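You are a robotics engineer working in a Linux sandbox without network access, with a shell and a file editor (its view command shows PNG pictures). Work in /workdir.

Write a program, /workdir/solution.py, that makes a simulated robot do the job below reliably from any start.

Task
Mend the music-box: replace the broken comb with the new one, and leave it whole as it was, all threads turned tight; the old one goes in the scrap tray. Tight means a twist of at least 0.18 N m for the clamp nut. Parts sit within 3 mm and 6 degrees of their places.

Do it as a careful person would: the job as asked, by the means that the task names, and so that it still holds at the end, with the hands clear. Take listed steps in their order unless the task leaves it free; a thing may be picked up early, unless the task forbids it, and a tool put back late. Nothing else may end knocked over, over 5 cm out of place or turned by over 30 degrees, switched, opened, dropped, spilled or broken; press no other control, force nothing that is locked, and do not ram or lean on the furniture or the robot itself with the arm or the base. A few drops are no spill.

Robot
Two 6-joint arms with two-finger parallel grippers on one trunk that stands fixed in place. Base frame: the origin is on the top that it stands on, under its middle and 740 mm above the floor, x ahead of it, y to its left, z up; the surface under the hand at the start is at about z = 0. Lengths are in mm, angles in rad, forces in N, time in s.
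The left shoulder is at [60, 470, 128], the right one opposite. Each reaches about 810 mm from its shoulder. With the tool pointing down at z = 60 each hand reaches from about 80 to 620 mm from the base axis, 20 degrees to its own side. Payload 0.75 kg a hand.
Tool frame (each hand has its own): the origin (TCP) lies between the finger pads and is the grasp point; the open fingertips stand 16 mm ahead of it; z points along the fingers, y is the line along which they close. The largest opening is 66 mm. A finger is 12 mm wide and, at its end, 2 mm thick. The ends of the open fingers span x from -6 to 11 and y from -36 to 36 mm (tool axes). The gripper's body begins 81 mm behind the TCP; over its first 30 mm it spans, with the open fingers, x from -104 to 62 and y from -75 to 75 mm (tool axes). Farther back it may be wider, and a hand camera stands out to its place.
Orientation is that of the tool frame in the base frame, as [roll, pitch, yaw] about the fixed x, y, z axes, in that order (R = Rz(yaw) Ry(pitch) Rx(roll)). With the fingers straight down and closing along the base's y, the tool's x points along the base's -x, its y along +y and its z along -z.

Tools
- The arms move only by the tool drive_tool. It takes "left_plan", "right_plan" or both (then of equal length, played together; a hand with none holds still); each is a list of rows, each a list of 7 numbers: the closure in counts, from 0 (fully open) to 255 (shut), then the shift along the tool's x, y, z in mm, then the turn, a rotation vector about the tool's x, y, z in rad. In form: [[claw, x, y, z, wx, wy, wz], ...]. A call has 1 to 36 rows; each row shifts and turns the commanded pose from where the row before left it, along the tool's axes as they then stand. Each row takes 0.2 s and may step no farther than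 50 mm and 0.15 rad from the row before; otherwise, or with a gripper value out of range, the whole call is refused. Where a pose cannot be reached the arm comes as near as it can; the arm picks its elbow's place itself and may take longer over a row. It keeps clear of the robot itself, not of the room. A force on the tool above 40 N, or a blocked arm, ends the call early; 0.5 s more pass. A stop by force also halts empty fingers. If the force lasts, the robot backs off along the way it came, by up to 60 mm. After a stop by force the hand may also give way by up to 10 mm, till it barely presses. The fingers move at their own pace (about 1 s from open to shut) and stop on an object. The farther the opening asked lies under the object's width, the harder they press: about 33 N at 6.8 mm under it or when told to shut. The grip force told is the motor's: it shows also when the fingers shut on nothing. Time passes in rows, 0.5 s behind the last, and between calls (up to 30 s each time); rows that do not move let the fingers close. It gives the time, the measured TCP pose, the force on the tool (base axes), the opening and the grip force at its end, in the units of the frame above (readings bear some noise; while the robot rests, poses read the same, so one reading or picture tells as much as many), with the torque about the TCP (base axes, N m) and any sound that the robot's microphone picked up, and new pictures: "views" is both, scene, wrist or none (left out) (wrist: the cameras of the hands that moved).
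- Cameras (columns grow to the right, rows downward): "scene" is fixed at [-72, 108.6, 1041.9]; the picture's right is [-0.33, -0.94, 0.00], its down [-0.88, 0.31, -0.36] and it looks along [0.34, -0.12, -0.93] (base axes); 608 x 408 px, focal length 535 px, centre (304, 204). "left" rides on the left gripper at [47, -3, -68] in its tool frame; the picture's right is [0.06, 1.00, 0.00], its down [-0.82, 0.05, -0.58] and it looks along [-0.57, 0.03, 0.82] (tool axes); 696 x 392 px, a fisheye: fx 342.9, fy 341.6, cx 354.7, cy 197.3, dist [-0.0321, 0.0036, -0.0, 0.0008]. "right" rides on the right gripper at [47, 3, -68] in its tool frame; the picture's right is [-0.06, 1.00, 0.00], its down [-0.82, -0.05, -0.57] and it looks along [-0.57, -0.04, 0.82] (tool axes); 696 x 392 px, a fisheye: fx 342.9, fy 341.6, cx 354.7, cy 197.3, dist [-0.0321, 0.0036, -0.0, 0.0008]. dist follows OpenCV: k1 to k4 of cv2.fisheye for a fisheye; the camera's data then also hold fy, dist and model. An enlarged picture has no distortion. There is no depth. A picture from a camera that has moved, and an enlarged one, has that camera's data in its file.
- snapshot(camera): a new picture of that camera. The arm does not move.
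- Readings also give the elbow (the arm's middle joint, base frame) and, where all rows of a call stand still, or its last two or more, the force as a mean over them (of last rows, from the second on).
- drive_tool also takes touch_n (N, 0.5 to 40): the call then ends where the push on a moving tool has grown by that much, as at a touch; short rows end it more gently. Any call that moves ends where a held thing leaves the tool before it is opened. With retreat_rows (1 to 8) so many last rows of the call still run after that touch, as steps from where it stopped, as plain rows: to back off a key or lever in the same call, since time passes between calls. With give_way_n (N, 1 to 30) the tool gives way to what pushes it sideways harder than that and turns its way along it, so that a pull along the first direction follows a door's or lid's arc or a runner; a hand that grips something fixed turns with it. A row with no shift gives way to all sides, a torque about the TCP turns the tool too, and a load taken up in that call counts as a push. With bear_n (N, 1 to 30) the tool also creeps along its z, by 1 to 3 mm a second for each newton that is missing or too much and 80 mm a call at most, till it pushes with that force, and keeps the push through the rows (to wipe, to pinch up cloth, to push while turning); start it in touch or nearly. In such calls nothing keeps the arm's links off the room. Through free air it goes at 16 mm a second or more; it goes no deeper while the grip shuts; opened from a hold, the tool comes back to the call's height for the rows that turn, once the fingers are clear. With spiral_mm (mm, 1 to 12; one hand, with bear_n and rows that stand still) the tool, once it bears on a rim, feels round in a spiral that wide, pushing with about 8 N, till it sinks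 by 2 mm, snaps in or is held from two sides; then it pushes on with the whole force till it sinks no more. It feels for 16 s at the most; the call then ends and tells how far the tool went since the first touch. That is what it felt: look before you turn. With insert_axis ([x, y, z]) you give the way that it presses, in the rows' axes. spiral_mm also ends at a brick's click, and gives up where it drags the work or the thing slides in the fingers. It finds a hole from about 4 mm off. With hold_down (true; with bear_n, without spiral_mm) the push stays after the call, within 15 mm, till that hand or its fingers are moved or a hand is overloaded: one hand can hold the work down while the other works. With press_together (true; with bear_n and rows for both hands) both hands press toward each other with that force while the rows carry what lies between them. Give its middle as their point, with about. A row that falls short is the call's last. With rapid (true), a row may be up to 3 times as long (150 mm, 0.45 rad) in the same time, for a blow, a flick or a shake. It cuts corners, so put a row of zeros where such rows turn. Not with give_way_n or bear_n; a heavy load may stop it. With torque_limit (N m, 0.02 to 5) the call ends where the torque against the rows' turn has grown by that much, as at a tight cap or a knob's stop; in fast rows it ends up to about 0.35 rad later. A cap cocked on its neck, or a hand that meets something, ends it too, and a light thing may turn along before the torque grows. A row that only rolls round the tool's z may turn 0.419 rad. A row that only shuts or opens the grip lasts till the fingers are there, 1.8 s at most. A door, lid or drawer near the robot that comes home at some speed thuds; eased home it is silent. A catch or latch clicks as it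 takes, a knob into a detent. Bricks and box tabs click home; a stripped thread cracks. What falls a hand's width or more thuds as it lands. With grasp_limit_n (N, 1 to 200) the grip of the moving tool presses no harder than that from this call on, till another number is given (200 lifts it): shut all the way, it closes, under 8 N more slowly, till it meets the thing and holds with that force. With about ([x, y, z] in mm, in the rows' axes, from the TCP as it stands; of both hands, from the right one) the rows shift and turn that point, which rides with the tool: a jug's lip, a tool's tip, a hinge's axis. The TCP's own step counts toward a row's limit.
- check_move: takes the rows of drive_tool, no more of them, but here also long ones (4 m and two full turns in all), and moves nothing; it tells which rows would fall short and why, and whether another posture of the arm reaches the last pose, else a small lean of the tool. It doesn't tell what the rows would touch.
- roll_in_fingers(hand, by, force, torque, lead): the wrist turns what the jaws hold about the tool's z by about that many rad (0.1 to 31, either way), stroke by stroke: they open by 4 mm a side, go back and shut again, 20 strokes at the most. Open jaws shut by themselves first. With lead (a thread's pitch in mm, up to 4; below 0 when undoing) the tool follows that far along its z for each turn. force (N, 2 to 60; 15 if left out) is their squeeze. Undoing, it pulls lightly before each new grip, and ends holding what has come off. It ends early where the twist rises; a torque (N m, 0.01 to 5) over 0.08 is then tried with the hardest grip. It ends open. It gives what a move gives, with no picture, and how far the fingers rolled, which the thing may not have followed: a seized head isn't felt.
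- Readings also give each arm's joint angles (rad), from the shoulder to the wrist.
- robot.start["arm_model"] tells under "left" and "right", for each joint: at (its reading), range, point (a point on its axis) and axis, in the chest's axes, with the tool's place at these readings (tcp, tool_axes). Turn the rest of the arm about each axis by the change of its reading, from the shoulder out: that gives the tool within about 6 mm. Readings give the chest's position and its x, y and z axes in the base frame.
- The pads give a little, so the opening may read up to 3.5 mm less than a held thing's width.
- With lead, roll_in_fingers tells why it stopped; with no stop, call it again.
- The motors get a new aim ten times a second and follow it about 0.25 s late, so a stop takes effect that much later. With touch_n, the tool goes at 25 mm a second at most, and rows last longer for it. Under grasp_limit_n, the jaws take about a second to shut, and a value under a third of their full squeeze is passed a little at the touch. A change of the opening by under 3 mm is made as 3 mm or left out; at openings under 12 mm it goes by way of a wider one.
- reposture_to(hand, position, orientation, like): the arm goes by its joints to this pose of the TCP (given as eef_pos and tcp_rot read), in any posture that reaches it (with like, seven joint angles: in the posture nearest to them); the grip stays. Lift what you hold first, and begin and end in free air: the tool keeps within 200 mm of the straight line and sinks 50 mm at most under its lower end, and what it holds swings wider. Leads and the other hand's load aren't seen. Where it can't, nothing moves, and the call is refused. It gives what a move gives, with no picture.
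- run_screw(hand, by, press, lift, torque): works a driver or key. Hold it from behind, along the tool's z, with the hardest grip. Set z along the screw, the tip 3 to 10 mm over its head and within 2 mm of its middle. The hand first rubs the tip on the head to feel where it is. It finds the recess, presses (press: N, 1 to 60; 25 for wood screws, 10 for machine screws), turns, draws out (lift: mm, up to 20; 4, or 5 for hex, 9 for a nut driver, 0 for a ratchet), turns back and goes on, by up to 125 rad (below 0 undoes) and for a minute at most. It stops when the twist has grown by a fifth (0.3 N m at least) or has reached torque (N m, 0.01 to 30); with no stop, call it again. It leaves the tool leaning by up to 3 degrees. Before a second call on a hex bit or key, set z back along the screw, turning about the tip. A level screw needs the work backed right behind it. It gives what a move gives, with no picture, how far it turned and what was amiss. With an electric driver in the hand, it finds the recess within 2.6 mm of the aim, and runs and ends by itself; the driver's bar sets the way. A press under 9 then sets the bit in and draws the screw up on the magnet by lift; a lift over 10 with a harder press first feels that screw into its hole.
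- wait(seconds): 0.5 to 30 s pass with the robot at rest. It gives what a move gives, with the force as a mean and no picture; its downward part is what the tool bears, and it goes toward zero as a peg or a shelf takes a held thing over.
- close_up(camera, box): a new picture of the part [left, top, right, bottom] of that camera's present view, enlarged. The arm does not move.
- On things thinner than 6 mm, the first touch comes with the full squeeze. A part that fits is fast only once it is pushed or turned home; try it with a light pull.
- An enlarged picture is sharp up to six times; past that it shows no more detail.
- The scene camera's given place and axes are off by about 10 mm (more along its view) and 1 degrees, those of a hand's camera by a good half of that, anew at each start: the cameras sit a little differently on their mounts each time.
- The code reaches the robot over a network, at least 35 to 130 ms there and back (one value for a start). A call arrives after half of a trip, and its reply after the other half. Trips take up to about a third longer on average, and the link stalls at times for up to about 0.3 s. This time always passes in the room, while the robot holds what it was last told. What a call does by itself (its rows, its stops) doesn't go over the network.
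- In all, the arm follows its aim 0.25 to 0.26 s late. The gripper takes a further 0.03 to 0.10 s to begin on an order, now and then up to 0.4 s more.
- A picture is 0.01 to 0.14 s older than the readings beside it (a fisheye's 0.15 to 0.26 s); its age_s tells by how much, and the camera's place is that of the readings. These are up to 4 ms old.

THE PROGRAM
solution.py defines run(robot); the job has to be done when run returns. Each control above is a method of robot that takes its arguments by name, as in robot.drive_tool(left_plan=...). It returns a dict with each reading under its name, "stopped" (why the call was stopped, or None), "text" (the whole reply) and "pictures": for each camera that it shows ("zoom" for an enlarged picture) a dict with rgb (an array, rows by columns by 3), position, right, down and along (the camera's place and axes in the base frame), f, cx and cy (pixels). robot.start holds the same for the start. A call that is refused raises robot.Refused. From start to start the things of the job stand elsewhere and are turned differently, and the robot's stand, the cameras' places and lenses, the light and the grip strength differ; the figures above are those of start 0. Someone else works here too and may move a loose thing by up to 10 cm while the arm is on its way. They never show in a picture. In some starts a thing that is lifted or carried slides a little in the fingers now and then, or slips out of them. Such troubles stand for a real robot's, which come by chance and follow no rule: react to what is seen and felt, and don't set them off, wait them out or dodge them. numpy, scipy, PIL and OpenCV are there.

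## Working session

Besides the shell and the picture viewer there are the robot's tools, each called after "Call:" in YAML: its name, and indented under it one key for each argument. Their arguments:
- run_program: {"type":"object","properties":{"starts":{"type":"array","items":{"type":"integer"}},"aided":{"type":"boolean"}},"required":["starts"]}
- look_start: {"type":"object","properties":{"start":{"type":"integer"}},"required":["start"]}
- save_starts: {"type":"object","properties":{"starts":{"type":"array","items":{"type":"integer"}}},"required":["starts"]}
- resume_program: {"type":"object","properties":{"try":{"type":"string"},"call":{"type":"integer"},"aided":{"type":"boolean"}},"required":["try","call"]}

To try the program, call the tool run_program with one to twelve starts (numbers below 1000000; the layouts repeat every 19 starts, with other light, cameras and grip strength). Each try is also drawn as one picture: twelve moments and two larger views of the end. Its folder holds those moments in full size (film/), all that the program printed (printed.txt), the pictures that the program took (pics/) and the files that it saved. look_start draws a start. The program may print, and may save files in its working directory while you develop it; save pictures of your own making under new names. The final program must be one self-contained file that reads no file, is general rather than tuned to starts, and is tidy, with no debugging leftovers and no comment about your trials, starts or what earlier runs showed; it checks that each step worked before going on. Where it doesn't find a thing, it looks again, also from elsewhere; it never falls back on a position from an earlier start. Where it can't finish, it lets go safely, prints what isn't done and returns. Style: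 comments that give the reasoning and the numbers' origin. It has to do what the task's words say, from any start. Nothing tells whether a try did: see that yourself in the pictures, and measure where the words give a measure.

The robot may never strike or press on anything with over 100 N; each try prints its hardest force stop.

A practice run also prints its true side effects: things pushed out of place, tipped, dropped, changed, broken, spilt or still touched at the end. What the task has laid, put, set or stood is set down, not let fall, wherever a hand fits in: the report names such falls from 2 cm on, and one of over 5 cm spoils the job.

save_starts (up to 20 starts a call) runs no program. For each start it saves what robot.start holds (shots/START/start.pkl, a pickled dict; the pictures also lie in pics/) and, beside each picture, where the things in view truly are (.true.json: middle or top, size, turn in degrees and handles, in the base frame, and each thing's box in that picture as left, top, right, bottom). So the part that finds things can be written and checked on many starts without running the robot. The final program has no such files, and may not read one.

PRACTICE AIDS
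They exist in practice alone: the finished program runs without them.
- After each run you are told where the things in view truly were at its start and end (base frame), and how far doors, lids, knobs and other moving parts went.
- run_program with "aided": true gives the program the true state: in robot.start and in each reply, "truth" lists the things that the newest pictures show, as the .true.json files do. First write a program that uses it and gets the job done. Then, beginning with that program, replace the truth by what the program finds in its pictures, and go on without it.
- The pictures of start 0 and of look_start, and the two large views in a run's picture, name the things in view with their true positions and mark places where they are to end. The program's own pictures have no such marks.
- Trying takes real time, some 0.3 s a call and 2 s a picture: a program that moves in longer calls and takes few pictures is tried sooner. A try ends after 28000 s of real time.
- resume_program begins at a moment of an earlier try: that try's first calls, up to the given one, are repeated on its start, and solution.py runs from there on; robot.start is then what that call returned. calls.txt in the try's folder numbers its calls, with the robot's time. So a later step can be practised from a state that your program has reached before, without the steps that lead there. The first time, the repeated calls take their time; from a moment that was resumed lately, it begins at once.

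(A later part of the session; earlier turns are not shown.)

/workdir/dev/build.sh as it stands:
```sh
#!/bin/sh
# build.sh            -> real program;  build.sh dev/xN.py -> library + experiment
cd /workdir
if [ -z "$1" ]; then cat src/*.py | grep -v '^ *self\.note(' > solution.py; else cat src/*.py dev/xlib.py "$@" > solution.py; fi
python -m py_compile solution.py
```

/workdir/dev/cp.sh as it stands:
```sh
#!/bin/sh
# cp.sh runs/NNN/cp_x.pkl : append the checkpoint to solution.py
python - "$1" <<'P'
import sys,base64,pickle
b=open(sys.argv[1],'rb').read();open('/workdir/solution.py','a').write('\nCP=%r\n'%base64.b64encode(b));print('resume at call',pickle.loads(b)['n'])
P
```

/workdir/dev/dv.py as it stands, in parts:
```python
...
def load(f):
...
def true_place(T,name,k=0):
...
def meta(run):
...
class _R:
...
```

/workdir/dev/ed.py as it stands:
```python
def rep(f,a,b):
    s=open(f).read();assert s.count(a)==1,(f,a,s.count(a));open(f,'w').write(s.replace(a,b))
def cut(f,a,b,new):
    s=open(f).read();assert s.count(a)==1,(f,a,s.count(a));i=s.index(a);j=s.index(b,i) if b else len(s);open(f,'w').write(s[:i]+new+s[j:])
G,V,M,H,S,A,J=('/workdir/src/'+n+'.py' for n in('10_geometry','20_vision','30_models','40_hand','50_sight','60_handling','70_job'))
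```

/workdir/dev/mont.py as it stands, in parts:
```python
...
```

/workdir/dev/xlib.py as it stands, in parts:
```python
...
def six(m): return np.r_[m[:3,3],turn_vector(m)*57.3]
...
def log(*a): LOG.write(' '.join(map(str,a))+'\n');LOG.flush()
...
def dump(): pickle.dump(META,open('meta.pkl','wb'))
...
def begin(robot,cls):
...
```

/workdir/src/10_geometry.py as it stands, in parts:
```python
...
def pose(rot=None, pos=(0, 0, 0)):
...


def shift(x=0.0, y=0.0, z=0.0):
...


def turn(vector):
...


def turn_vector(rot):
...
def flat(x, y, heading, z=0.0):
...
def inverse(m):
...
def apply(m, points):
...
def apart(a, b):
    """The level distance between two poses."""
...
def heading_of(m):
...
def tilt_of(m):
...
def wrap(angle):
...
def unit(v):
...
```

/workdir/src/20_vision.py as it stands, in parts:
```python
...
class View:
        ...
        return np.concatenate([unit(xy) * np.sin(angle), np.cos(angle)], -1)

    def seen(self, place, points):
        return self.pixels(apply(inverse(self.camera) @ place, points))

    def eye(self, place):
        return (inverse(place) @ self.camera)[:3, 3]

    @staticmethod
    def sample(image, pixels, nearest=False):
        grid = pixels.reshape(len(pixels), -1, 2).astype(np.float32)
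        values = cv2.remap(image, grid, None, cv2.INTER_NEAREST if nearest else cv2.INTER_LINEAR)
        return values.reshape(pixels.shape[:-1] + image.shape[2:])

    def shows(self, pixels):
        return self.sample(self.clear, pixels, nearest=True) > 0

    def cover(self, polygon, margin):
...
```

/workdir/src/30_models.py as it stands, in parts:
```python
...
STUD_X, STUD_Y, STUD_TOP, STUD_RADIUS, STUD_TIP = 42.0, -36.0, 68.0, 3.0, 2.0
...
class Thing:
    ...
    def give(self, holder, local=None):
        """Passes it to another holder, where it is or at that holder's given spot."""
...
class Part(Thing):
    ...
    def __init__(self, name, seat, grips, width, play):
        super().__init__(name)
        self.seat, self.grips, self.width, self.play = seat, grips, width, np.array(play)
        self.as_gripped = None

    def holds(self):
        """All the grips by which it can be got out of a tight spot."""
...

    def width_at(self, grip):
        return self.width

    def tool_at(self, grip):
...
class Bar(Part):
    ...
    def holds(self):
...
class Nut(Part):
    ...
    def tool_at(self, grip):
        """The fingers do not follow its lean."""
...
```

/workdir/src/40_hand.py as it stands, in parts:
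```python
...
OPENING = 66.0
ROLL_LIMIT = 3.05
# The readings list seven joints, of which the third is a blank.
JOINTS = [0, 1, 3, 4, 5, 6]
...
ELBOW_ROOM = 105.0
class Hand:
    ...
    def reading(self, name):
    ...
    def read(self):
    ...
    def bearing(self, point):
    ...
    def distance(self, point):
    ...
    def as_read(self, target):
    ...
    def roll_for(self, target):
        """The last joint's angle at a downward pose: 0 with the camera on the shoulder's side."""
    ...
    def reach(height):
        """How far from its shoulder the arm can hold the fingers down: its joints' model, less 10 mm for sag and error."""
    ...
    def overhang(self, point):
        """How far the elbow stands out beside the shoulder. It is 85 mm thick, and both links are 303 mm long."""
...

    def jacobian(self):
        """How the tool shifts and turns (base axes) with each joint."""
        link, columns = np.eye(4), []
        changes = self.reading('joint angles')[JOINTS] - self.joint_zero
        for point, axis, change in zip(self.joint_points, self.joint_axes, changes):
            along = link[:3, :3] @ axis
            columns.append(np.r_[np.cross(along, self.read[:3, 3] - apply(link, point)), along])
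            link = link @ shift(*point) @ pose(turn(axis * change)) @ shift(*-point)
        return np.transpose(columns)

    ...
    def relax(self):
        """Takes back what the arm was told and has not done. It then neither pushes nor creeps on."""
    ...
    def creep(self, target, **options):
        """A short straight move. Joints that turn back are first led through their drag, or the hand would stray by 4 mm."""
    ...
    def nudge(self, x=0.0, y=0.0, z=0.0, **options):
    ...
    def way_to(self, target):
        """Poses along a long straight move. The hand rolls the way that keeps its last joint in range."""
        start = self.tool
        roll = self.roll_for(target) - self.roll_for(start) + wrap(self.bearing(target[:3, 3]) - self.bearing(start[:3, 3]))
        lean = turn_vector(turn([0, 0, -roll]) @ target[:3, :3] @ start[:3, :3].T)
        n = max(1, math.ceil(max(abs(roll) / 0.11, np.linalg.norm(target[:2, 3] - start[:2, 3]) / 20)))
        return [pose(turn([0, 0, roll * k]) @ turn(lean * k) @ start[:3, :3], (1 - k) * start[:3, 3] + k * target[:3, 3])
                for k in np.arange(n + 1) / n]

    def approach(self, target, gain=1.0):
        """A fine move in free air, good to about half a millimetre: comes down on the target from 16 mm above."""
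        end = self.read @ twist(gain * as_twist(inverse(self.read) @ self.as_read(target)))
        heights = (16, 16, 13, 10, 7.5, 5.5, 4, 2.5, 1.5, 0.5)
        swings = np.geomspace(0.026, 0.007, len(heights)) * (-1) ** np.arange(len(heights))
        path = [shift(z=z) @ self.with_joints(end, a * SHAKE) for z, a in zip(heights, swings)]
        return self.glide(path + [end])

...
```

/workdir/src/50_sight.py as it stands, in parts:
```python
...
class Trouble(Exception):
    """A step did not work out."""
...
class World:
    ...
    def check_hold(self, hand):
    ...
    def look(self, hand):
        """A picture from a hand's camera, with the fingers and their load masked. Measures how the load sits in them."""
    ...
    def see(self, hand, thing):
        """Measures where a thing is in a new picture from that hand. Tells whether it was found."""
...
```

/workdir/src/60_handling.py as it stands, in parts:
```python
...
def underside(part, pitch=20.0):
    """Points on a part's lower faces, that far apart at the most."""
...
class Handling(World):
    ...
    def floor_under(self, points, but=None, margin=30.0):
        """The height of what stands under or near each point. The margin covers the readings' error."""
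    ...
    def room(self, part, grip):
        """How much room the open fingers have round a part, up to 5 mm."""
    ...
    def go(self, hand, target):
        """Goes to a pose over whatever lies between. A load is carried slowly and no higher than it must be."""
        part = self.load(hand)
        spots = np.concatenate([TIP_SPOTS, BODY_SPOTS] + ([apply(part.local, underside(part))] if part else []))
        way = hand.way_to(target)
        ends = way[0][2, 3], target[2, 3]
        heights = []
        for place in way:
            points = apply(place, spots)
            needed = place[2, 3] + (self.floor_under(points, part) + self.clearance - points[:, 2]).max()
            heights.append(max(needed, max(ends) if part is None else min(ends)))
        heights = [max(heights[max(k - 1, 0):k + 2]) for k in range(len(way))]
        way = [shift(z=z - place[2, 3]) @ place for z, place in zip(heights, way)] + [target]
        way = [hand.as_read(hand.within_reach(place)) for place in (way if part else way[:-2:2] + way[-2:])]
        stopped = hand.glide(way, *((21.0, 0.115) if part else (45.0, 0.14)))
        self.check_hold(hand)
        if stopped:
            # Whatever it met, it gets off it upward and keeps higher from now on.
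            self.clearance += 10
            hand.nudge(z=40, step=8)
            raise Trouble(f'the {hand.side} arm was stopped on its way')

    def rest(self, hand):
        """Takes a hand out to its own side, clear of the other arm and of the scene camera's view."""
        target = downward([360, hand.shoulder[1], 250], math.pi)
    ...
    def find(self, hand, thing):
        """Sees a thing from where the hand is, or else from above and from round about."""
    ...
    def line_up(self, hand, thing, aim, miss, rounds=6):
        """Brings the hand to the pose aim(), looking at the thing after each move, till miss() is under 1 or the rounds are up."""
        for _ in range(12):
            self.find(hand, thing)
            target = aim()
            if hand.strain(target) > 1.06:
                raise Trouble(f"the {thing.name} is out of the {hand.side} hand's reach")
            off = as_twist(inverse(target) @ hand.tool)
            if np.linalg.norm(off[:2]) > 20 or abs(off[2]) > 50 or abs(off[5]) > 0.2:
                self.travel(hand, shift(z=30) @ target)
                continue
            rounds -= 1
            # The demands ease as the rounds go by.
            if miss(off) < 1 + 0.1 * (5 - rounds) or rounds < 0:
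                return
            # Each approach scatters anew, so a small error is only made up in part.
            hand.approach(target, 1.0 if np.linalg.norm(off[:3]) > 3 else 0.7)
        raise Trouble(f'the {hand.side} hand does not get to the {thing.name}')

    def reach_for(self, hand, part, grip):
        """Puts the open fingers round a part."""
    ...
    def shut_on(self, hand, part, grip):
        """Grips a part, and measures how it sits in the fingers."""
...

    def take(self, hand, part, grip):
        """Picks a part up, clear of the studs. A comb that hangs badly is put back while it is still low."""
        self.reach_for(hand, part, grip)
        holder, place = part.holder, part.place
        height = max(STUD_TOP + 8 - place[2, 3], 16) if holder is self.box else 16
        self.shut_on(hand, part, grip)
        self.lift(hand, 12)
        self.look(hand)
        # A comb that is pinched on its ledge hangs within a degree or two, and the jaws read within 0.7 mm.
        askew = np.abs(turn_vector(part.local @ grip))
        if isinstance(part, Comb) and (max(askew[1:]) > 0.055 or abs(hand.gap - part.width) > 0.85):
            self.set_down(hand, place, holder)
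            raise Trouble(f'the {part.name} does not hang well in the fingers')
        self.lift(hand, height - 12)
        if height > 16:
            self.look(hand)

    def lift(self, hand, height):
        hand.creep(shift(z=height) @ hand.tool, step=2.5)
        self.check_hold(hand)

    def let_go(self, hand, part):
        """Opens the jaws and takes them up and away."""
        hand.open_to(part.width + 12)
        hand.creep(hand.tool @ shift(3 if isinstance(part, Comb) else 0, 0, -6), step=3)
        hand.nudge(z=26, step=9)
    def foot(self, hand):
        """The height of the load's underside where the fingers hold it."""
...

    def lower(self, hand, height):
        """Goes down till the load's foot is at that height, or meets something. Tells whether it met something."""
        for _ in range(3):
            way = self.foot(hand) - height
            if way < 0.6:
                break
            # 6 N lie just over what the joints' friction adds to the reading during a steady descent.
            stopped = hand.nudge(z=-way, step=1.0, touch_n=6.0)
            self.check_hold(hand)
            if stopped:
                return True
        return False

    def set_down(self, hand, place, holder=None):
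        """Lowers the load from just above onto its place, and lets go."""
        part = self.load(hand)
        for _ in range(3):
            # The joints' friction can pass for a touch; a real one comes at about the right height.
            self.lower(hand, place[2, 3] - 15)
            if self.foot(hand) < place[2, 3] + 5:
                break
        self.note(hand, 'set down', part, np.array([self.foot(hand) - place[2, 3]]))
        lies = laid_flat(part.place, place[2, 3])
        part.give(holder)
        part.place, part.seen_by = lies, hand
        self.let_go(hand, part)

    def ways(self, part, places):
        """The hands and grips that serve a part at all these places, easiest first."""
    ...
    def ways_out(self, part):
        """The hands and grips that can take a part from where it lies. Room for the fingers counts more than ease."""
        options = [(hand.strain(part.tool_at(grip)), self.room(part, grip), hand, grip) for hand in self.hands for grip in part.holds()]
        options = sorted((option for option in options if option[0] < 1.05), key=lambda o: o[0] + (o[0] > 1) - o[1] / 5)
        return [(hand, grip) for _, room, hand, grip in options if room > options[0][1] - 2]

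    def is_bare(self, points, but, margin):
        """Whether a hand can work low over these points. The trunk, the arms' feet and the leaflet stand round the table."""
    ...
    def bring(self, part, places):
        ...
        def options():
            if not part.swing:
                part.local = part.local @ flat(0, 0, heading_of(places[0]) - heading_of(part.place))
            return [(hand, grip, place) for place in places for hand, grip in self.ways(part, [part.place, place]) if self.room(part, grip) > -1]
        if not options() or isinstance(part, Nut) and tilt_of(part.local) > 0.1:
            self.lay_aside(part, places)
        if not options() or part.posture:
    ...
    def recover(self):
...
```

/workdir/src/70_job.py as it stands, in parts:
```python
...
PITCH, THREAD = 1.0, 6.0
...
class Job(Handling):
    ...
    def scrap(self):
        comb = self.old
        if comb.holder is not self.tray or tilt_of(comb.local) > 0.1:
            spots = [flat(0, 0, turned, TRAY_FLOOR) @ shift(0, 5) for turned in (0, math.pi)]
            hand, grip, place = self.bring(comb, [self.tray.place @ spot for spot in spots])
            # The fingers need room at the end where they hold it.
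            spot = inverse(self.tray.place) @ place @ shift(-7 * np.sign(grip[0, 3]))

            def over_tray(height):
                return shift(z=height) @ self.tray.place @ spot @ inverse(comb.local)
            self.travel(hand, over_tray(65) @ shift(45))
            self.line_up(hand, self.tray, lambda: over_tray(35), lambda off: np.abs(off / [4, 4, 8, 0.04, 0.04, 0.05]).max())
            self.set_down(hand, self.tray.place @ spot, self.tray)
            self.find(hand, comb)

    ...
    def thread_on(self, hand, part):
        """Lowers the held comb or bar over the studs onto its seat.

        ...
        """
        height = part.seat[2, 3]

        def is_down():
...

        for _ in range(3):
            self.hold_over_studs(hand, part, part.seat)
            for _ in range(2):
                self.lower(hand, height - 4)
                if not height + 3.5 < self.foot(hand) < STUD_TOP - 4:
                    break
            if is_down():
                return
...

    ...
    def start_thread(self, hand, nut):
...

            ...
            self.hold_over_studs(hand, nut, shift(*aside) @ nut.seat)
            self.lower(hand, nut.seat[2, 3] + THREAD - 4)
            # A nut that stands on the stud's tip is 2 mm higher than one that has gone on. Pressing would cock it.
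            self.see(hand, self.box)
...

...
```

```bash
cd /workdir && python - <<'P'
exec(open('dev/dv.py').read())
M=pickle.load(open('runs/039_start22/meta.pkl','rb'));w=Job(_R())
for i in range(44,54):
    x=M[i];h=getattr(w,x['side']);p=x['read'][:3,3];print(i,x['side'],p,x['tool'][:3,3],round(h.overhang(p)),round(h.distance(p)),round(h.bearing(p)*57.3),round(h.roll_for(x['read']),2))
class R:
    def __init__(s,k): s.start=pickle.load(open(f'/workdir/shots/{k}/start.pkl','rb'))
for k in range(19):
    w=Job(R(k));T={}
    for f in glob.glob(f'shots/{k}/pics/*.true.json'):
        d=json.load(open(f));d=d if isinstance(d,list) else d.get('things',d)
        for t in d: T.setdefault(t['name'],[t])
    tr=true_place(T,'scrap tray');nc=true_place(T,'new comb');o=[]
    for g in w.old.grips:
        t=tr@flat(0,0,0,4)@shift(0,5)@shift(-7*np.sign(g[0,3]))@g;h=w.left
        o.append(f'oh {h.overhang(t[:3,3]+[0,0,35]):4.0f} d {h.distance(t[:3,3]):.0f} roll {h.roll_for(t):5.2f}')
    for g in w.old.grips:
        t=nc@g;h=w.right
        o.append(f'NEW oh {h.overhang(t[:3,3]+[0,0,35]):4.0f} d {h.distance(t[:3,3]):.0f} roll {h.roll_for(t):5.2f}')
    print(k,tr[:2,3],round(heading_of(tr)*57.3),' | '.join(o))
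P
```

```text
44 left [ 51.5 212.9  19.5] [ 51.5  212.9   20.05] 47 257 -92 0.61
45 left [ 54.4 206.7  16.7] [ 54.4  206.7   17.25] 39 263 -91 0.59
46 left [ 55.8 206.5  17. ] [ 55.8  206.5   16.48] 39 264 -91 0.59
47 left [ 56.1 206.4  30.2] [ 56.1  206.4   29.68] 50 264 -91 0.59
48 left [168.5 309.2  84.6] [168.5  309.2   84.08] 134 194 -56 -0.04
49 left [196.9 271.4  86.5] [196.9  271.4   89.38] 91 241 -55 -0.05
50 left [199.6 264.1  55.6] [199.6  264.1   58.79] 69 249 -56 -0.04
51 left [196.9 269.8  53.7] [196.9  269.8   56.34] 73 243 -56 -0.04
52 left [190.2 277.6  49.9] [190.2  277.6   52.48] 79 233 -56 -0.03
53 right [ 339.8 -441.8  150.5] [ 339.8  -441.8   153.52] 10 281 6 2.45
0 [280. 303.] -104 oh   40 d 244 roll -1.35 | oh   34 d 289 roll  2.18 | NEW oh  -43 d 423 roll -2.07 | NEW oh  -13 d 379 roll  1.36
1 [307. 392.] -76 oh   14 d 220 roll -1.20 | oh   26 d 280 roll  2.32 | NEW oh   29 d 300 roll -2.84 | NEW oh  116 d 184 roll  0.50
2 [311. 406.] -73 oh    8 d 220 roll -1.20 | oh   23 d 280 roll  2.32 | NEW oh  -17 d 360 roll -1.49 | NEW oh  -31 d 391 roll  1.98
3 [211. 210.] -58 oh   77 d 246 roll  0.10 | oh  -12 d 357 roll -3.07 | NEW oh    7 d 276 roll  2.38 | NEW oh   69 d 204 roll -1.20
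4 [253. 237.] -122 oh   38 d 274 roll -1.43 | oh   23 d 310 roll  2.08 | NEW oh   11 d 314 roll -2.89 | NEW oh   57 d 195 roll  0.41
5 [208. 303.] -80 oh  118 d 168 roll -0.64 | oh   57 d 266 roll  2.75 | NEW oh  -45 d 441 roll -2.74 | NEW oh    3 d 330 roll  0.55
6 [187. 234.] -121 oh   81 d 230 roll -1.21 | oh   44 d 288 roll  2.30 | NEW oh   16 d 281 roll -0.25 | NEW oh  -14 d 404 roll  2.97
7 [280. 338.] -96 oh   37 d 223 roll -1.33 | oh   42 d 272 roll  2.22 | NEW oh   -8 d 350 roll -2.76 | NEW oh   56 d 239 roll  0.58
8 [319. 322.] -65 oh   37 d 245 roll -0.69 | oh    1 d 338 roll  2.66 | NEW oh   97 d 228 roll -2.04 | NEW oh   79 d 205 roll  1.68
9 [229. 266.] -80 oh   91 d 209 roll -0.58 | oh   24 d 308 roll  2.76 | NEW oh   51 d 268 roll -2.72 | NEW oh  105 d 162 roll  0.75
10 [318. 316.] -97 oh   24 d 267 roll -1.32 | oh   15 d 314 roll  2.17 | NEW oh   95 d 219 roll -2.31 | NEW oh   71 d 163 roll  1.43
11 [243. 359.] -117 oh   36 d 202 roll -1.77 | oh   90 d 210 roll  1.92 | NEW oh   33 d 257 roll  1.79 | NEW oh   57 d 260 roll -1.84
12 [354. 283.] -86 oh   14 d 305 roll -1.05 | oh  -17 d 373 roll  2.35 | NEW oh   34 d 273 roll -1.46 | NEW oh    5 d 313 roll  2.09
13 [263. 297.] -121 oh   40 d 248 roll -1.62 | oh   53 d 267 roll  1.95 | NEW oh  -56 d 495 roll  2.77 | NEW oh  -19 d 381 roll -0.49
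14 [222. 241.] -83 oh   85 d 224 roll -0.55 | oh   12 d 325 roll  2.77 | NEW oh   13 d 180 roll  0.09 | NEW oh    3 d 305 roll -3.09
15 [374. 297.] -77 oh   10 d 311 roll -0.94 | oh  -23 d 387 roll  2.44 | NEW oh   89 d 171 roll -0.28 | NEW oh   17 d 293 roll  2.98
16 [316. 359.] -58 oh   35 d 225 roll -0.69 | oh   10 d 319 roll  2.68 | NEW oh   55 d 239 roll -0.25 | NEW oh  -10 d 361 roll  2.98
17 [195. 287.] -118 oh   93 d 194 roll -1.35 | oh   82 d 244 roll  2.25 | NEW oh   92 d 204 roll -0.28 | NEW oh    6 d 327 roll  2.97
18 [281. 301.] -109 oh   37 d 250 roll -1.44 | oh   36 d 286 roll  2.10 | NEW oh   -9 d 375 roll -3.12 | NEW oh   23 d 250 roll  0.03
```

View /workdir/runs/039_start22/film.png

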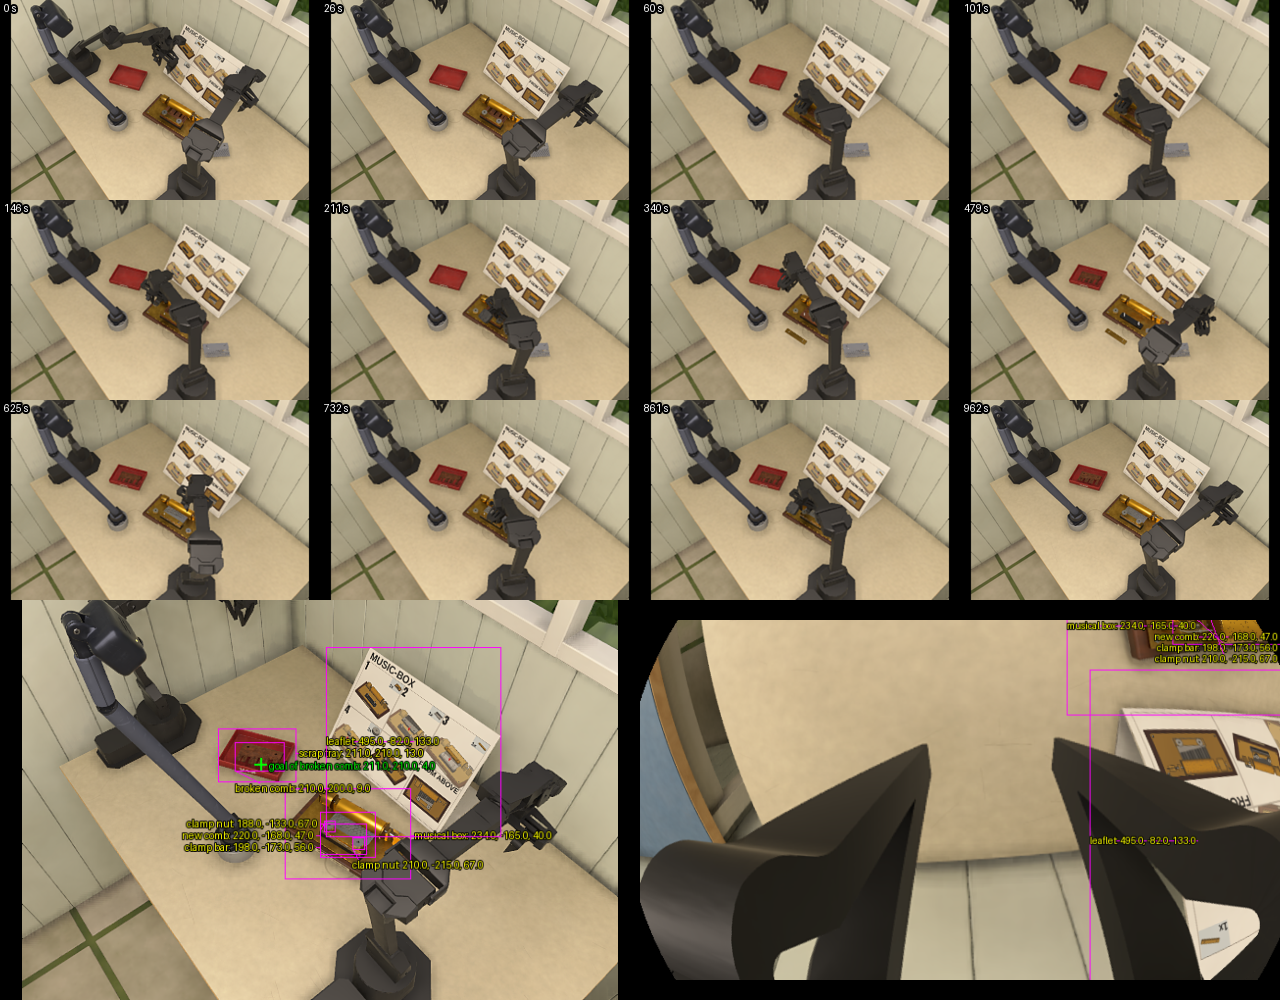

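```bash
cd /workdir && rm -rf dev/src_v3 && cp -r src dev/src_v3
python - <<'P'
exec(open('dev/ed.py').read())
cut(H,"    @staticmethod\n    def reach(height):","    def jacobian(self):",'''    def limits(self, read, spare=1.0):
        """How near a pose is to the arm's limits (1 is at them, less a share of the usual room to spare), each with the way off it.

        The wrist lies 185 mm behind the TCP, and both links are 303 mm long and 85 mm thick. The elbow's room comes last.
        """
        wrist, body = apply(read, [[0, 0, -185], [-25, 0, -100]])
        out, distance, height = unit(wrist[:2] - self.shoulder), self.distance(wrist), wrist[2] - SHOULDER_HEIGHT
        span, slope = math.hypot(distance, height), math.atan2(height, distance)
        fold = math.acos(min(span / 606, 1))
        bend = math.acos(np.clip(np.r_[out * math.cos(slope - fold), math.sin(slope - fold)] @ read[:3, 2], -1, 1))
        # By check_move the gripper meets the arm's foot 125 mm from the shoulder, or 175 mm when it stands across, and
        # the trunk, a post on the base axis, when the middle of its body is 100 mm from there.
        nearest = 127 + 13 * spare + min(70 * abs(math.sin(self.roll_for(read))), 50)
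        # A nearly straight arm reads its joints' friction as 20 N and more.
        return [(span / (602 - 14 * spare), -out), (bend / (BEND_LIMIT - 0.1 * spare), -out), (nearest / distance, out),
                ((100 + 3 * spare) / np.hypot(*body[:2]), unit(body[:2])),
                ((85 - 303 * math.cos(slope + fold)) * abs(out[1]) / ELBOW_ROOM, out)]

    def within_reach(self, target):
        """The nearest pose that the arm reaches. Above the work it also keeps its elbow in."""
        read = self.as_read(target)
        for _ in range(100):
            share, way = max(self.limits(read)[:None if target[2, 3] > 110 else -1], key=lambda limit: limit[0])
            if share <= 1:
                break
            read, target = shift(*3 * way) @ read, shift(*3 * way) @ target
        return target

    def strain(self, target, spare=1.0):
        """Under 1 if the arm can work at a pose and somewhat over it; the less, the easier. With no spare it can just get there."""
        read = self.as_read(target)
        *shares, elbow = (share for share, _ in self.limits(shift(z=15 + 25 * spare) @ read, spare))
        return max(*shares, min(elbow, 0.98), abs(self.roll_for(read)) / (ROLL_LIMIT - 0.03 - 0.22 * spare))

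''')
rep(H,"ROLL_LIMIT = 3.05\n","ROLL_LIMIT, BEND_LIMIT = 3.05, 2.17\nSHOULDER_HEIGHT = 113.0\n")
cut(H,"        start = self.tool\n        roll = self.roll_for(target)","    def approach(",'''        start = self.tool
        roll = self.roll_for(self.as_read(target)) - self.roll_for(self.read)

        def heading_at(k):
            return roll * k + wrap(self.bearing((1 - k) * start[:3, 3] + k * target[:3, 3]) - self.bearing(start[:3, 3]))
        lean = turn_vector(turn([0, 0, -heading_at(1)]) @ target[:3, :3] @ start[:3, :3].T)
        n = max(1, math.ceil(max(abs(heading_at(1)) / 0.11, apart(target, start) / 20)))
        return [pose(turn([0, 0, heading_at(k)]) @ turn(lean * k) @ start[:3, :3], (1 - k) * start[:3, 3] + k * target[:3, 3])
                for k in np.arange(n + 1) / n]

''')
rep(A,"        way = hand.way_to(target)\n","        target = hand.within_reach(target)\n        way = [hand.tool, *map(hand.within_reach, hand.way_to(target)[1:])]\n")
rep(A,"""            raise Trouble(f'the {hand.side} arm was stopped on its way')
""","""            raise Trouble(f'the {hand.side} arm was stopped on its way')
        if np.linalg.norm((hand.read - way[-1])[:3, 3]) > 30:
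            raise Trouble(f'the {hand.side} arm has not got to the end of its way')
""")
rep(A,"if hand.strain(target) > 1.06:","if hand.strain(target, 0) > 1.01:")
rep(A,"""        options = [(hand.strain(part.tool_at(grip)), self.room(part, grip), hand, grip) for hand in self.hands for grip in part.holds()]
        options = sorted((option for option in options if option[0] < 1.05), key=lambda o: o[0] + (o[0] > 1) - o[1] / 5)
        return [(hand, grip) for _, room, hand, grip in options if room > options[0][1] - 2]
""","""        options = [(hand.strain(part.tool_at(grip)), self.room(part, grip), hand, grip)
                   for hand in self.hands for grip in part.holds() if hand.strain(part.tool_at(grip), 0) < 1]
        options.sort(key=lambda o: o[0] + (o[0] > 1) - o[1] / 5 + 1.5 * (part.misses(*o[2:]) // 2))
        return [(hand, grip) for _, room, hand, grip in options if room > options[0][1] - 2]
""")
rep(A,"""Room for the fingers counts more than ease.\"\"\"""","""Room for the fingers counts more than ease,
        and one that has failed twice makes way for the others.\"\"\"""")
rep(A,"""            return [(hand, grip, place) for place in places for hand, grip in self.ways(part, [part.place, place]) if self.room(part, grip) > -1]
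        if not options() or isinstance(part, Nut) and tilt_of(part.local) > 0.1:""","""            return [(hand, grip, place) for place in places for hand, grip in self.ways(part, [part.place, place])
                    if self.room(part, grip) > -1 and part.misses(hand, grip) < 2]
        if not options() or isinstance(part, Nut) and tilt_of(part.local) > 0.1:""")
cut(A,"    def take(self, hand, part, grip):","    def lift(self",'''    def take(self, hand, part, grip):
        """Picks a part up, clear of what is round it. A comb that hangs badly is put back while it is still low."""
        part.failed.append((hand, grip))
        self.reach_for(hand, part, grip)
        holder, place = part.holder, part.place
        self.shut_on(hand, part, grip)
        self.lift(hand, 12)
        self.look(hand)
        # A comb that is pinched on its ledge hangs within a degree or two, and the jaws read within 0.7 mm.
        askew = np.abs(turn_vector(part.local @ grip))
        if isinstance(part, Comb) and (max(askew[1:]) > 0.055 or abs(hand.gap - part.width) > 0.85):
            self.set_down(hand, place, holder)
            part.lost_by = hand if tilt_of(place) > 0.07 else None
            raise Trouble(f'the {part.name} does not hang well in the fingers')
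        # Its far end may droop or hang on a stud, so each stage is measured.
        for _ in range(5):
            points = apply(part.place, underside(part, 5))
            wanted = 12 + (self.floor_under(points, part, 10) - points[:, 2]).max()
            if wanted < 4:
                break
            self.lift(hand, min(wanted, 26))
            self.look(hand)
        part.failed.clear()

''')
rep(M,"        self.as_gripped = None\n","        self.as_gripped, self.failed = None, []\n")
rep(M,"""    def width_at(self, grip):
        return self.width
""","""    def misses(self, hand, grip):
        \"\"\"How often that hand and grip have failed since it was last picked up.\"\"\"
        return sum(other is hand and np.allclose(tried, grip) for other, tried in self.failed)

    def width_at(self, grip):
        return self.width
""")
rep(J,"over_tray(65) @ shift(45)","over_tray(95) @ shift(45)")
rep(J,"""            self.lower(hand, nut.seat[2, 3] + THREAD - 4)
""","""            self.lower(hand, nut.seat[2, 3] + THREAD - 4, STUD_TOP + 1.5)
""")
cut(A,"    def lower(self, hand, height):","    def set_down(",'''    def lower(self, hand, height, highest):
        """Goes down till the load's foot is at that height, or meets something.

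        The joints' friction can pass for a touch. So one that comes above the highest likely height has to come thrice.
        """
        early = 0
        for _ in range(5):
            way = self.foot(hand) - height
            if way < 0.6:
                break
            # 6 N lie just over what the joints' friction adds to the reading during a steady descent.
            stopped = hand.nudge(z=-way, step=1.0, touch_n=6.0)
            self.check_hold(hand)
            early += bool(stopped)
            if stopped and (self.foot(hand) < highest or early == 3):
                break

''')
rep(A,"""        for _ in range(3):
            # The joints' friction can pass for a touch; a real one comes at about the right height.
            self.lower(hand, place[2, 3] - 15)
            if self.foot(hand) < place[2, 3] + 5:
                break
""","""        self.lower(hand, place[2, 3] - 15, place[2, 3] + 5)
""")
rep(J,"""            for _ in range(2):
                self.lower(hand, height - 4)
                if not height + 3.5 < self.foot(hand) < STUD_TOP - 4:
                    break
""","""            self.lower(hand, height - 4, STUD_TOP + 1.5)
            if height + 3.5 < self.foot(hand) < STUD_TOP - 4:
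                self.lower(hand, height - 4, STUD_TOP)
""")
P
grep -n "overhang\|\.reach(" src/*.py; time python dev/plan.py | sed 's/| room[0-9-]* | flip/|f/g' | cut -c1-200; grep -h "regrip" runs/039_start*/log.txt | sed -E 's/.*\[ *([^ ]+) +([^ ]+) +([^] ]+) *\] F.*/\3/' | python -c "
import sys,numpy as np;a=np.array([float(x) for x in sys.stdin]);print(len(a),np.percentile(a,[0,2,10,50,90,98,100]))"
```

```text
0 l0.87 | r0.78 | bar r0.79 d157 | bro l0.84 | new r0.75 |f rr [ 130. -200.] -1.5 |f rr [ 130. -200.] -1.5 2.2s
1 l0.75 | l0.85 | bar l0.76 d111 | bro l0.81 | new r0.99 |f ll [170. 240.] -1.1 |f rr [ 190. -100.] -1.7 1.8s
2 l0.68 | l0.87 | bar r0.99 d258 | bro l0.80 | new r0.93 | room5 | there is no room to put the left nut down 20.7s
3 r0.74 | r0.70 | bar r0.77 d93 | RELAY r0.93 [130.  80.] -159 | bro l0.71 | new r0.92 |f rl [230.  60.] 1.1 |f rl [230.  60.] 1.1 22.7s
4 r0.92 | r0.73 | bar r0.75 d134 | bro l0.98 | new r0.83 |f rr [ 210. -320.] -1.3 |f rr [ 210. -320.] -1.3 3.1s
5 l0.89 | r0.81 | bar r0.83 d137 | bro l0.94 | new r0.78 |f rr [ 150. -200.] -1.7 |f rr [ 190. -240.] -1.1 2.6s
6 r0.86 | r0.74 | bar r0.74 d112 | bro l0.98 | new r0.85 |f rr [ 190. -240.] -1.7 |f rr [ 210. -280.] -1.2 2.4s
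7 l0.81 | r0.88 | bar l0.82 d141 | bro l0.78 | new r0.85 | room5 | there is no room to put the left nut down 18.8s
8 l0.86 | r0.84 | bar l0.87 d190 | bro l0.82 | new r0.93 |f ll [130. 180.] 1.9 |f rr [ 210. -220.] -1.1 1.6s
9 r0.87 | r0.79 | bar r0.79 d121 | bro l0.94 | new r0.97 |f rr [ 190. -200.] -1.8 |f rr [ 230. -220.] -1.3 2.7s
10 l0.89 | r0.85 | bar l0.90 d137 | bro l0.86 | RELAY r0.96 [ 230. -320.] 20 | new r0.92 |f ll [170. 120.] 1.9 |f rr [ 210. -220.] -1.3 1.4s
11 l0.89 | r0.89 | bar r0.90 d118 | bro l0.85 | new r0.88 |f rr [ 110. -160.] -1.0 |f rr [ 250. -160.] -1.3 2.2s
12 l0.90 | r0.78 | bar l0.91 d173 | bro l0.87 | new r0.75 |f ll [150. 160.] 1.7 |f rr [ 230. -320.] -1.6 2.3s
13 l0.87 | r0.82 | bar l0.88 d157 | bro l0.85 | new r0.79 |f rr [ 110. -220.] -1.7 |f rr [ 110. -220.] -1.7 2.7s
14 r0.80 | r0.66 | bar r0.75 d106 | bro l0.98 | new r0.89 |f rr [ 270. -380.] -1.4 |f rr [ 270. -380.] -1.4 6.5s
15 r0.93 | r0.75 | bar l0.96 d159 | bro l0.93 | new r1.00 |f ll [190. 100.] 1.5 |f rr [ 250. -340.] -1.3 1.8s
16 l0.85 | r0.81 | bar r0.82 d149 | bro l0.83 | new r0.91 |f ll [110. 220.] 1.9 |f rr [ 150. -200.] -1.4 1.2s
17 l0.85 | r0.82 | bar r0.84 d197 | bro l0.82 | RELAY r0.86 [ 250. -280.] -40 | new r0.86 |f rr [ 210. -240.] -0.9 |f rr [ 210. -240.] -0.9 2.8s
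18 r0.98 | r0.85 | bar r0.86 d113 | bro l0.95 | new r0.82 |f rr [ 130. -160.] -1.0 |f rr [ 250. -220.] -1.3 1.8s
321 [-6.    -4.136 -2.64  -0.81   2.16   3.294  4.82 ]
real	1m41.669s
user	1m41.711s
sys	0m0.077s
```

```bash
cd /workdir && for r in runs/039_start*; do echo "${r#runs/039_}"; awk '/=====/{if(s!="")print "   " t ":" s; s=""; t=$2} /regrip/{gsub(/[\[\]]/," "); s=s " " $6}END{if(s!="")print "   " t ":" s}' $r/log.txt | cut -c1-100; done
```

```text
start21
   1: -1.62 -2.19 -1.66 -2.13 -2.3 -2.17 -2.14 -1.71 -1.78
   2: -1.02 -1.09 -1.36 -1.53 -2.3 -2.37 -2.04 -1.81 -1.88
   7: 0.08 0.45 0.82 1.29 1.76 2.23 2.19 1.26 0.93
   8: 0.54 0.51 0.78 1.45 2.02 2.29 2.06 2.13 0.8
start22
   1: -0.11 -0.38 -1.05 -1.22 -1.99 -2.66 -2.83 -2.7 -2.77
   2: -0.53 -1.4 -1.77 -2.54 -2.41 -2.18 -1.75 -1.62 -2.29
   7: 1.07 1.14 1.81 2.18 1.95 2.22 1.79 1.96
   8: -0.41 -0.34 0.03 0.6 0.97 1.44 2.21 2.08 0.95
start26
   1: -1.62 -2.19 -2.16 -2.43 -1.6 -2.27 -2.34 -2.11 -1.68
   2: -0.33 -0.6 -1.97 -1.84 -2.11 -1.88 -3.55 -3.12 -2.69
   7: 4.75 4.82 3.39 2.16 1.53 1.3 1.87 1.44 1.21
   8: -0.64 0.93 0.4 0.67 1.04 0.91 1.58 1.55 1.82
start28
   1: -0.37 -0.64 -0.61 -0.98 -1.35 -1.42 -2.09 -2.26 -2.23
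   2: -1.18 -2.26 -2.42 -2.29 -2.46 -2.23 -1.8 -1.97 -1.84
   7: 0.7 1.07 0.94 1.91 1.98 3.15 2.62 2.39
   8: 1.27 1.24 1.81 1.88 2.14 2.32 1.99 2.26 1.53
start29
   1: -0.63 -0.9 -1.47 -2.14 -1.81 -1.88 -2.15 -2.42 -2.59
   2: -0.35 -1.42 -1.79 -2.26 -2.53 -2.5 -2.46 -2.13 -1.6
   7: -0.81 -1.14 -1.07 -1.1 -1.03 -0.36 -0.19 0.48 0.45
   8: 1.09 1.46 2.13 1.5 1.57 2.65 2.31 1.78 1.35
start30
   1: 1.13 0.56 1.09 1.22 0.25 -0.82 0.32 -1.46 -1.53
   2: -3.93 -4.1 -3.87 -4.23 -3.9 -2.57 -1.54 -1.11 -0.88
   7: 2.48 1.95 1.62 1.69 1.96 2.13 2.3 2.16
   8: 1.19 0.35 0.62 1.89 2.26 3.63 4.3 2.27 0.15
start33
   1: -1. -0.97 -1.14 -1.71 -1.88 -2.45 -2.52 -2.78 -2.65
   2: -0.42 -0.79 -1.36 -1.33 -1.9 -2.57 -2.64 -2.91 -2.18
start34
   1: -0.04 -0.41 -0.88 -0.95 -1.92 -2.29 -2.35 -1.72 -2.09
   2: -0.69 -0.96 -1.44 -1.51 -2.48 -2.55 -2.41 -2.08 -1.85
start35
   1: -0.8 -1.37 -1.74 -2.31 -1.88 -2.25 -2.32 0.01 -1.36
   2: -3.69 -4.16 -4.03 -4.2 -4.17 -3.24 -3.41 -3.08 -2.05
   7: -6. -5.63 -4.86 -2.99 -1.82 -0.95 -0.18 -0.41 0.96
   8: 1.31 1.08 1.25 2.12 1.89 2.96 2.13 1.4 0.57
start37
   1: 0.27 -0.3 -2.97 -3.64 -2.71 -3.38 -2.85 -0.52 -1.29
   2: 0.33 0.46 -0.01 -0.48 -0.86 -1.73 -1.9 -2.27 -2.44
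   7: 1.84 1.81 2.68 2.95 2.72 2.79 2.36 1.53 1.2
   8: 2.13 4.8 3.47 1.54 1.61 2.68 2.45 1.12 1.49
```

```bash
cd /workdir && cat > dev/x22.py <<'E'
import traceback
def run(robot):
    w,X=begin(robot,Job)
    try:
        c=w.old
        for k in range(12):
            v='ABC'[k%3]
            try:
                hand,grip=w.ways(c,[c.place,w.tray.place@flat(0,0,0,4)])[0]
                w.reach_for(hand,c,grip);w.shut_on(hand,c,grip);o=[]
                def st():
                    a=six(inverse(grip)@inverse(c.local));e=(inverse(w.box.place)@c.place)[:3,3]-c.seat[:3,3]
                    o.append(f'[{a[3]:.1f} {a[4]:.1f} {a[5]:.1f} F{np.linalg.norm(hand.reading("force")[:2]):.0f} e{e[0]:.1f},{e[1]:.1f}]')
                st()
                for hh in {'A':(12,26),'B':(12,9,9,8),'C':(12,26)}[v]:
                    if v=='C': hand.creep(shift(z=hh)@hand.tool,step=2.5,give_way_n=1);w.check_hold(hand)
                    else: w.lift(hand,hh)
                    if v=='B': hand.relax()
                    w.see(hand,w.box);st()
                print(k,v,hand.gap,*o)
                w.thread_on(hand,c);c.give(w.box,c.seat);w.let_go(hand,c);w.find(hand,c)
            except Trouble as e:
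                print(k,v,e,*o);w.recover()
                if not c.seated: print('off');break
    except Exception: print(traceback.format_exc())
    finally: dump()
E
sh dev/build.sh dev/x22.py && sh dev/cp.sh runs/039_start29/cp_4.pkl
```

```text
resume at call 218
```

Call:
resume_program:
  try: "039_start29"
  call: 218
  aided: true

```text
start 29: the program ran to its end; ended at 807 s after 305 calls; force stops 0; side effects: none; picture: runs/040_start29/film.png
truly, at the start (base frame, mm): musical box middle [287.0, -21.0, 40.0], turned -110.0 degrees; new comb middle [212.0, -338.0, 5.0], turned -74.0 degrees; clamp bar middle [253.0, -9.0, 56.0], turned -110.0 degrees; clamp nut middle [267.0, 31.0, 67.0], turned -110.0 degrees; clamp nut middle [239.0, -48.0, 67.0], turned -110.0 degrees; broken comb middle [273.0, -16.0, 47.0], turned -110.0 degrees; scrap tray inside top [318.0, 316.0, 4.0], turned -97.0 degrees; scrap tray middle [318.0, 316.0, 13.0], turned -97.0 degrees; leaflet middle [565.0, 27.0, 133.0], turned -96.0 degrees
truly, at the end (base frame, mm): musical box middle [277.0, -13.0, 40.0], turned -107.0 degrees; new comb middle [212.0, -338.0, 5.0], turned -74.0 degrees; clamp bar middle [179.0, 99.0, 4.0], turned -109.0 degrees; clamp nut middle [263.0, 96.0, 39.0], turned 58.0 degrees; clamp nut middle [217.0, -96.0, 33.0], turned -137.0 degrees; broken comb middle [124.0, 191.0, 5.0], turned -144.0 degrees; scrap tray inside top [318.0, 316.0, 4.0], turned -97.0 degrees; scrap tray middle [318.0, 316.0, 13.0], turned -97.0 degrees
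0 A 24.5 [0.4 -0.0 -0.3 F0 e1.0,0.1] [0.4 -0.3 -0.3 F5 e-0.5,-0.9] [0.7 -1.0 -0.2 F3 e-0.7,-1.3]
1 B 24.5 [0.2 -0.6 -1.8 F1 e0.8,-0.1] [0.6 -2.0 -1.3 F1 e-0.5,-0.6] [3.3 -0.3 -0.0 F6 e0.4,0.1] [4.2 0.3 0.5 F1 e0.1,-0.3] [5.0 1.0 1.0 F2 e-0.0,-0.5]
1 B the broken comb has slipped out of the left hand [0.2 -0.6 -1.8 F1 e0.8,-0.1] [0.6 -2.0 -1.3 F1 e-0.5,-0.6] [3.3 -0.3 -0.0 F6 e0.4,0.1] [4.2 0.3 0.5 F1 e0.1,-0.3] [5.0 1.0 1.0 F2 e-0.0,-0.5]
2 C 24.5 [0.5 -0.4 -0.1 F5 e0.7,0.2] [0.8 -0.5 -0.1 F0 e0.2,-1.0] [0.5 -0.8 -0.1 F2 e-0.9,-1.5]
3 A 24.5 [0.1 0.3 -1.1 F2 e0.7,0.3] [0.2 0.2 -1.0 F3 e-0.2,-1.2] [0.0 -0.9 -1.0 F3 e-0.5,-1.9]
4 B 24.5 [0.2 -0.3 -1.4 F4 e1.3,-0.6] [0.5 -1.6 -1.2 F2 e0.3,-0.7] [0.9 -3.9 -0.7 F4 e1.3,-1.3] [1.1 -4.4 -0.6 F5 e0.8,-2.2] [1.2 -4.0 -0.3 F4 e0.8,-2.4]
4 B the broken comb does not go onto the studs [0.2 -0.3 -1.4 F4 e1.3,-0.6] [0.5 -1.6 -1.2 F2 e0.3,-0.7] [0.9 -3.9 -0.7 F4 e1.3,-1.3] [1.1 -4.4 -0.6 F5 e0.8,-2.2] [1.2 -4.0 -0.3 F4 e0.8,-2.4]
off
```

```bash
cd /workdir
for r in runs/040_start29 runs/039_start* runs/029_start{1,10,17,5,6,7,9,11,12}; do python - $r <<'P'
import sys,re
L=open(sys.argv[1]+'/log.txt').read().split('\n');n=[];out=[]
num=lambda s:[float(x) for x in re.findall(r'-?\d+\.?\d*',s)]
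for i,l in enumerate(L):
    if 'nestle broken' in l: n.append(num(l))
    elif n and 'held' in l and 'broken' in l:
        h=num(l.split('n=')[1])[1:7];side=l.split('held ')[1][0]
        print(sys.argv[1][5:],side,' '.join(f'({a[0]:.1f},{a[1]:.1f},{a[2]:.1f}|y{a[5]:.1f} F{(a[6]**2+a[7]**2)**.5:.0f} Tz{a[11]:.2f})' for a in n[:1]+n[1:][-2:]),len(n),'->',h);n=[]
P
done
```

```text
040_start29 l (6.0,0.1,-2.9|y-0.4 F1 Tz0.01) (-0.2,0.0,-1.2|y-0.0 F11 Tz0.02) 2 -> [-0.1, -0.0, -1.5, 0.4, -0.0, -0.3]
040_start29 l (6.3,0.7,-2.8|y-0.1 F2 Tz0.05) (-1.6,0.6,-1.3|y-1.0 F12 Tz0.03) 2 -> [-0.8, -0.5, -0.3, 0.2, -0.6, -1.8]
040_start29 l (3.9,1.0,-2.7|y-0.3 F2 Tz0.03) (0.2,0.1,-0.3|y-0.0 F13 Tz-0.01) 2 -> [0.3, 0.0, -0.4, 0.5, -0.4, -0.1]
040_start29 l (5.8,1.6,-3.9|y-0.2 F3 Tz0.04) (0.5,1.1,-0.4|y-0.4 F12 Tz0.03) 2 -> [0.8, 0.2, -0.5, 0.1, 0.3, -1.1]
040_start29 l (6.4,2.0,-3.3|y0.1 F2 Tz0.05) (-0.3,-0.0,-1.1|y-1.1 F11 Tz0.03) 2 -> [-0.1, -0.3, -1.0, 0.2, -0.3, -1.4]
039_start21 l (3.6,1.6,-2.7|y0.2 F3 Tz0.04) (-0.7,0.5,-1.1|y0.1 F9 Tz0.04) 2 -> [-0.2, -0.1, -0.7, -1.1, -0.1, -0.1]
039_start22 r (5.8,-0.5,-2.9|y-0.1 F1 Tz0.05) (-2.2,1.4,-2.5|y-0.4 F9 Tz0.02) (-0.6,0.4,0.5|y0.3 F8 Tz0.04) 3 -> [0.9, 0.3, 0.4, 0.1, -0.5, 0.5]
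039_start22 l (4.4,-0.3,-2.9|y-0.1 F0 Tz-0.05) (0.2,-0.9,0.8|y1.1 F7 Tz-0.01) 2 -> [0.5, 0.2, 0.4, 0.2, -0.8, 1.4]
039_start26 l (5.0,-0.1,-3.3|y0.2 F1 Tz-0.04) (-0.7,-0.7,3.6|y-0.2 F3 Tz0.01) (-2.1,-0.5,-3.5|y-0.4 F1 Tz0.02) 4 -> [0.7, -0.1, 0.5, -0.8, -0.4, -0.1]
039_start28 l (4.7,1.0,-1.7|y-0.1 F3 Tz0.00) (-1.3,-0.8,-2.9|y-0.3 F8 Tz0.02) (-0.7,-0.7,0.3|y-0.7 F2 Tz0.12) 3 -> [1.4, -0.4, -0.2, -3.6, 0.4, -0.8]
039_start29 l (5.8,1.0,-4.3|y-0.3 F3 Tz0.04) (-1.5,1.4,-1.2|y-1.1 F6 Tz0.12) 2 -> [-0.6, -0.4, -0.6, 0.8, -0.2, -1.5]
039_start29 l (6.4,1.3,-3.9|y-0.1 F2 Tz0.05) (-0.1,-0.8,-0.4|y-1.0 F14 Tz-0.06) 2 -> [0.4, 0.0, -0.2, 0.3, -0.2, -1.1]
039_start30 l (4.2,-1.4,-3.8|y0.1 F3 Tz-0.02) (-2.3,0.1,-2.1|y-0.2 F13 Tz0.03) (-1.4,0.9,0.3|y-0.4 F9 Tz0.05) 4 -> [1.1, -0.2, -0.8, -1.9, -0.2, -0.8]
039_start33 l (4.8,1.4,-3.3|y-0.1 F0 Tz0.01) (-1.4,-1.0,-1.6|y-0.3 F21 Tz0.05) (-1.6,-0.6,-0.8|y-0.7 F16 Tz0.08) 3 -> [-0.5, -0.1, -0.2, 0.8, -0.3, -1.4]
039_start33 r (6.7,0.3,-3.6|y0.1 F2 Tz0.12) (-0.4,1.7,-1.5|y-0.6 F0 Tz0.11) (-0.8,0.9,-0.6|y0.2 F17 Tz0.14) 4 -> [-0.3, -0.2, -0.4, -1.4, 0.7, 0.8]
039_start34 l (6.1,0.2,-6.1|y0.1 F0 Tz-0.07) (-1.3,1.4,-2.5|y-0.5 F13 Tz0.05) (-0.7,0.4,0.4|y-0.4 F15 Tz0.06) 3 -> [0.7, -0.0, 0.9, 0.3, 0.2, -0.5]
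039_start35 l (4.5,0.4,-4.9|y0.0 F1 Tz-0.03) (-1.5,0.4,-2.2|y-0.7 F11 Tz0.06) (-1.2,0.8,-0.2|y-0.4 F15 Tz0.14) 3 -> [0.3, -0.4, -0.3, -3.4, 0.7, -0.5]
039_start37 l (5.2,1.6,-3.5|y0.1 F5 Tz0.01) (-0.7,0.9,-0.9|y-1.0 F17 Tz0.01) 2 -> [-0.1, -0.2, -0.2, -0.1, -0.2, -1.0]
029_start1 l (5.6,1.1,-3.4|y-0.0 F1 Tz0.05) (-1.1,1.8,-0.5|y-0.8 F9 Tz-0.04) 2 -> [-0.3, -0.5, -0.0, 0.0, -0.0, -2.1]
029_start10 l (5.0,-0.3,-2.9|y-0.3 F1 Tz0.00) (-0.6,1.1,-1.0|y-0.7 F15 Tz0.02) 2 -> [-0.5, -0.5, -0.7, -0.3, -0.3, -1.3]
029_start17 l (4.7,0.7,-4.4|y0.1 F2 Tz-0.03) (-1.5,2.1,-0.8|y-1.7 F16 Tz0.04) 2 -> [-0.3, -0.4, -0.2, -0.3, 0.3, -2.2]
029_start5 l (4.8,-0.4,-3.3|y-0.2 F1 Tz-0.02) (-2.1,1.2,-2.5|y-0.8 F14 Tz0.02) (-1.9,1.3,-1.0|y-0.7 F1 Tz0.19) 3 -> [0.1, -0.2, 1.7, -1.8, -0.4, -1.0]
029_start6 l (5.2,0.4,-3.1|y0.2 F8 Tz0.03) (-2.3,0.2,-3.5|y-1.2 F15 Tz0.13) (-2.1,0.2,0.5|y-0.6 F5 Tz0.20) 4 -> [0.7, -0.1, -0.4, -1.0, -0.2, -0.7]
029_start6 l (4.9,0.3,-7.4|y0.1 F4 Tz0.01) (-0.8,0.2,1.3|y-1.4 F7 Tz0.09) (-0.3,0.7,1.1|y0.6 F26 Tz0.12) 4 -> [1.5, -0.6, -0.1, -5.7, 0.8, -0.3]
029_start7 l (5.6,0.6,-1.7|y0.0 F0 Tz0.01) (-0.4,-2.5,1.2|y0.2 F12 Tz0.07) (-1.1,-2.7,0.7|y-0.3 F14 Tz0.08) 4 -> [-0.2, -0.1, 0.2, 0.3, -0.4, -0.6]
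029_start9 l (4.0,0.5,-5.4|y-0.3 F1 Tz0.00) (-0.7,-0.8,-2.9|y-0.5 F17 Tz0.01) (0.4,-0.8,0.6|y-0.4 F14 Tz0.06) 3 -> [0.7, -0.0, 0.3, -0.5, -0.1, -0.8]
029_start11 l (4.5,0.5,-3.2|y0.2 F0 Tz-0.03) (-1.8,-0.6,-1.9|y-0.7 F15 Tz0.10) (-1.1,-0.3,-1.1|y-0.0 F10 Tz0.07) 3 -> [-0.1, 0.0, -0.6, 0.1, -0.3, -0.2]
029_start12 l (4.6,-0.2,-3.1|y-0.4 F3 Tz-0.01) (0.0,1.0,-0.8|y-0.3 F13 Tz-0.01) 2 -> [0.1, -0.1, -0.5, 0.4, -0.1, -0.9]
```

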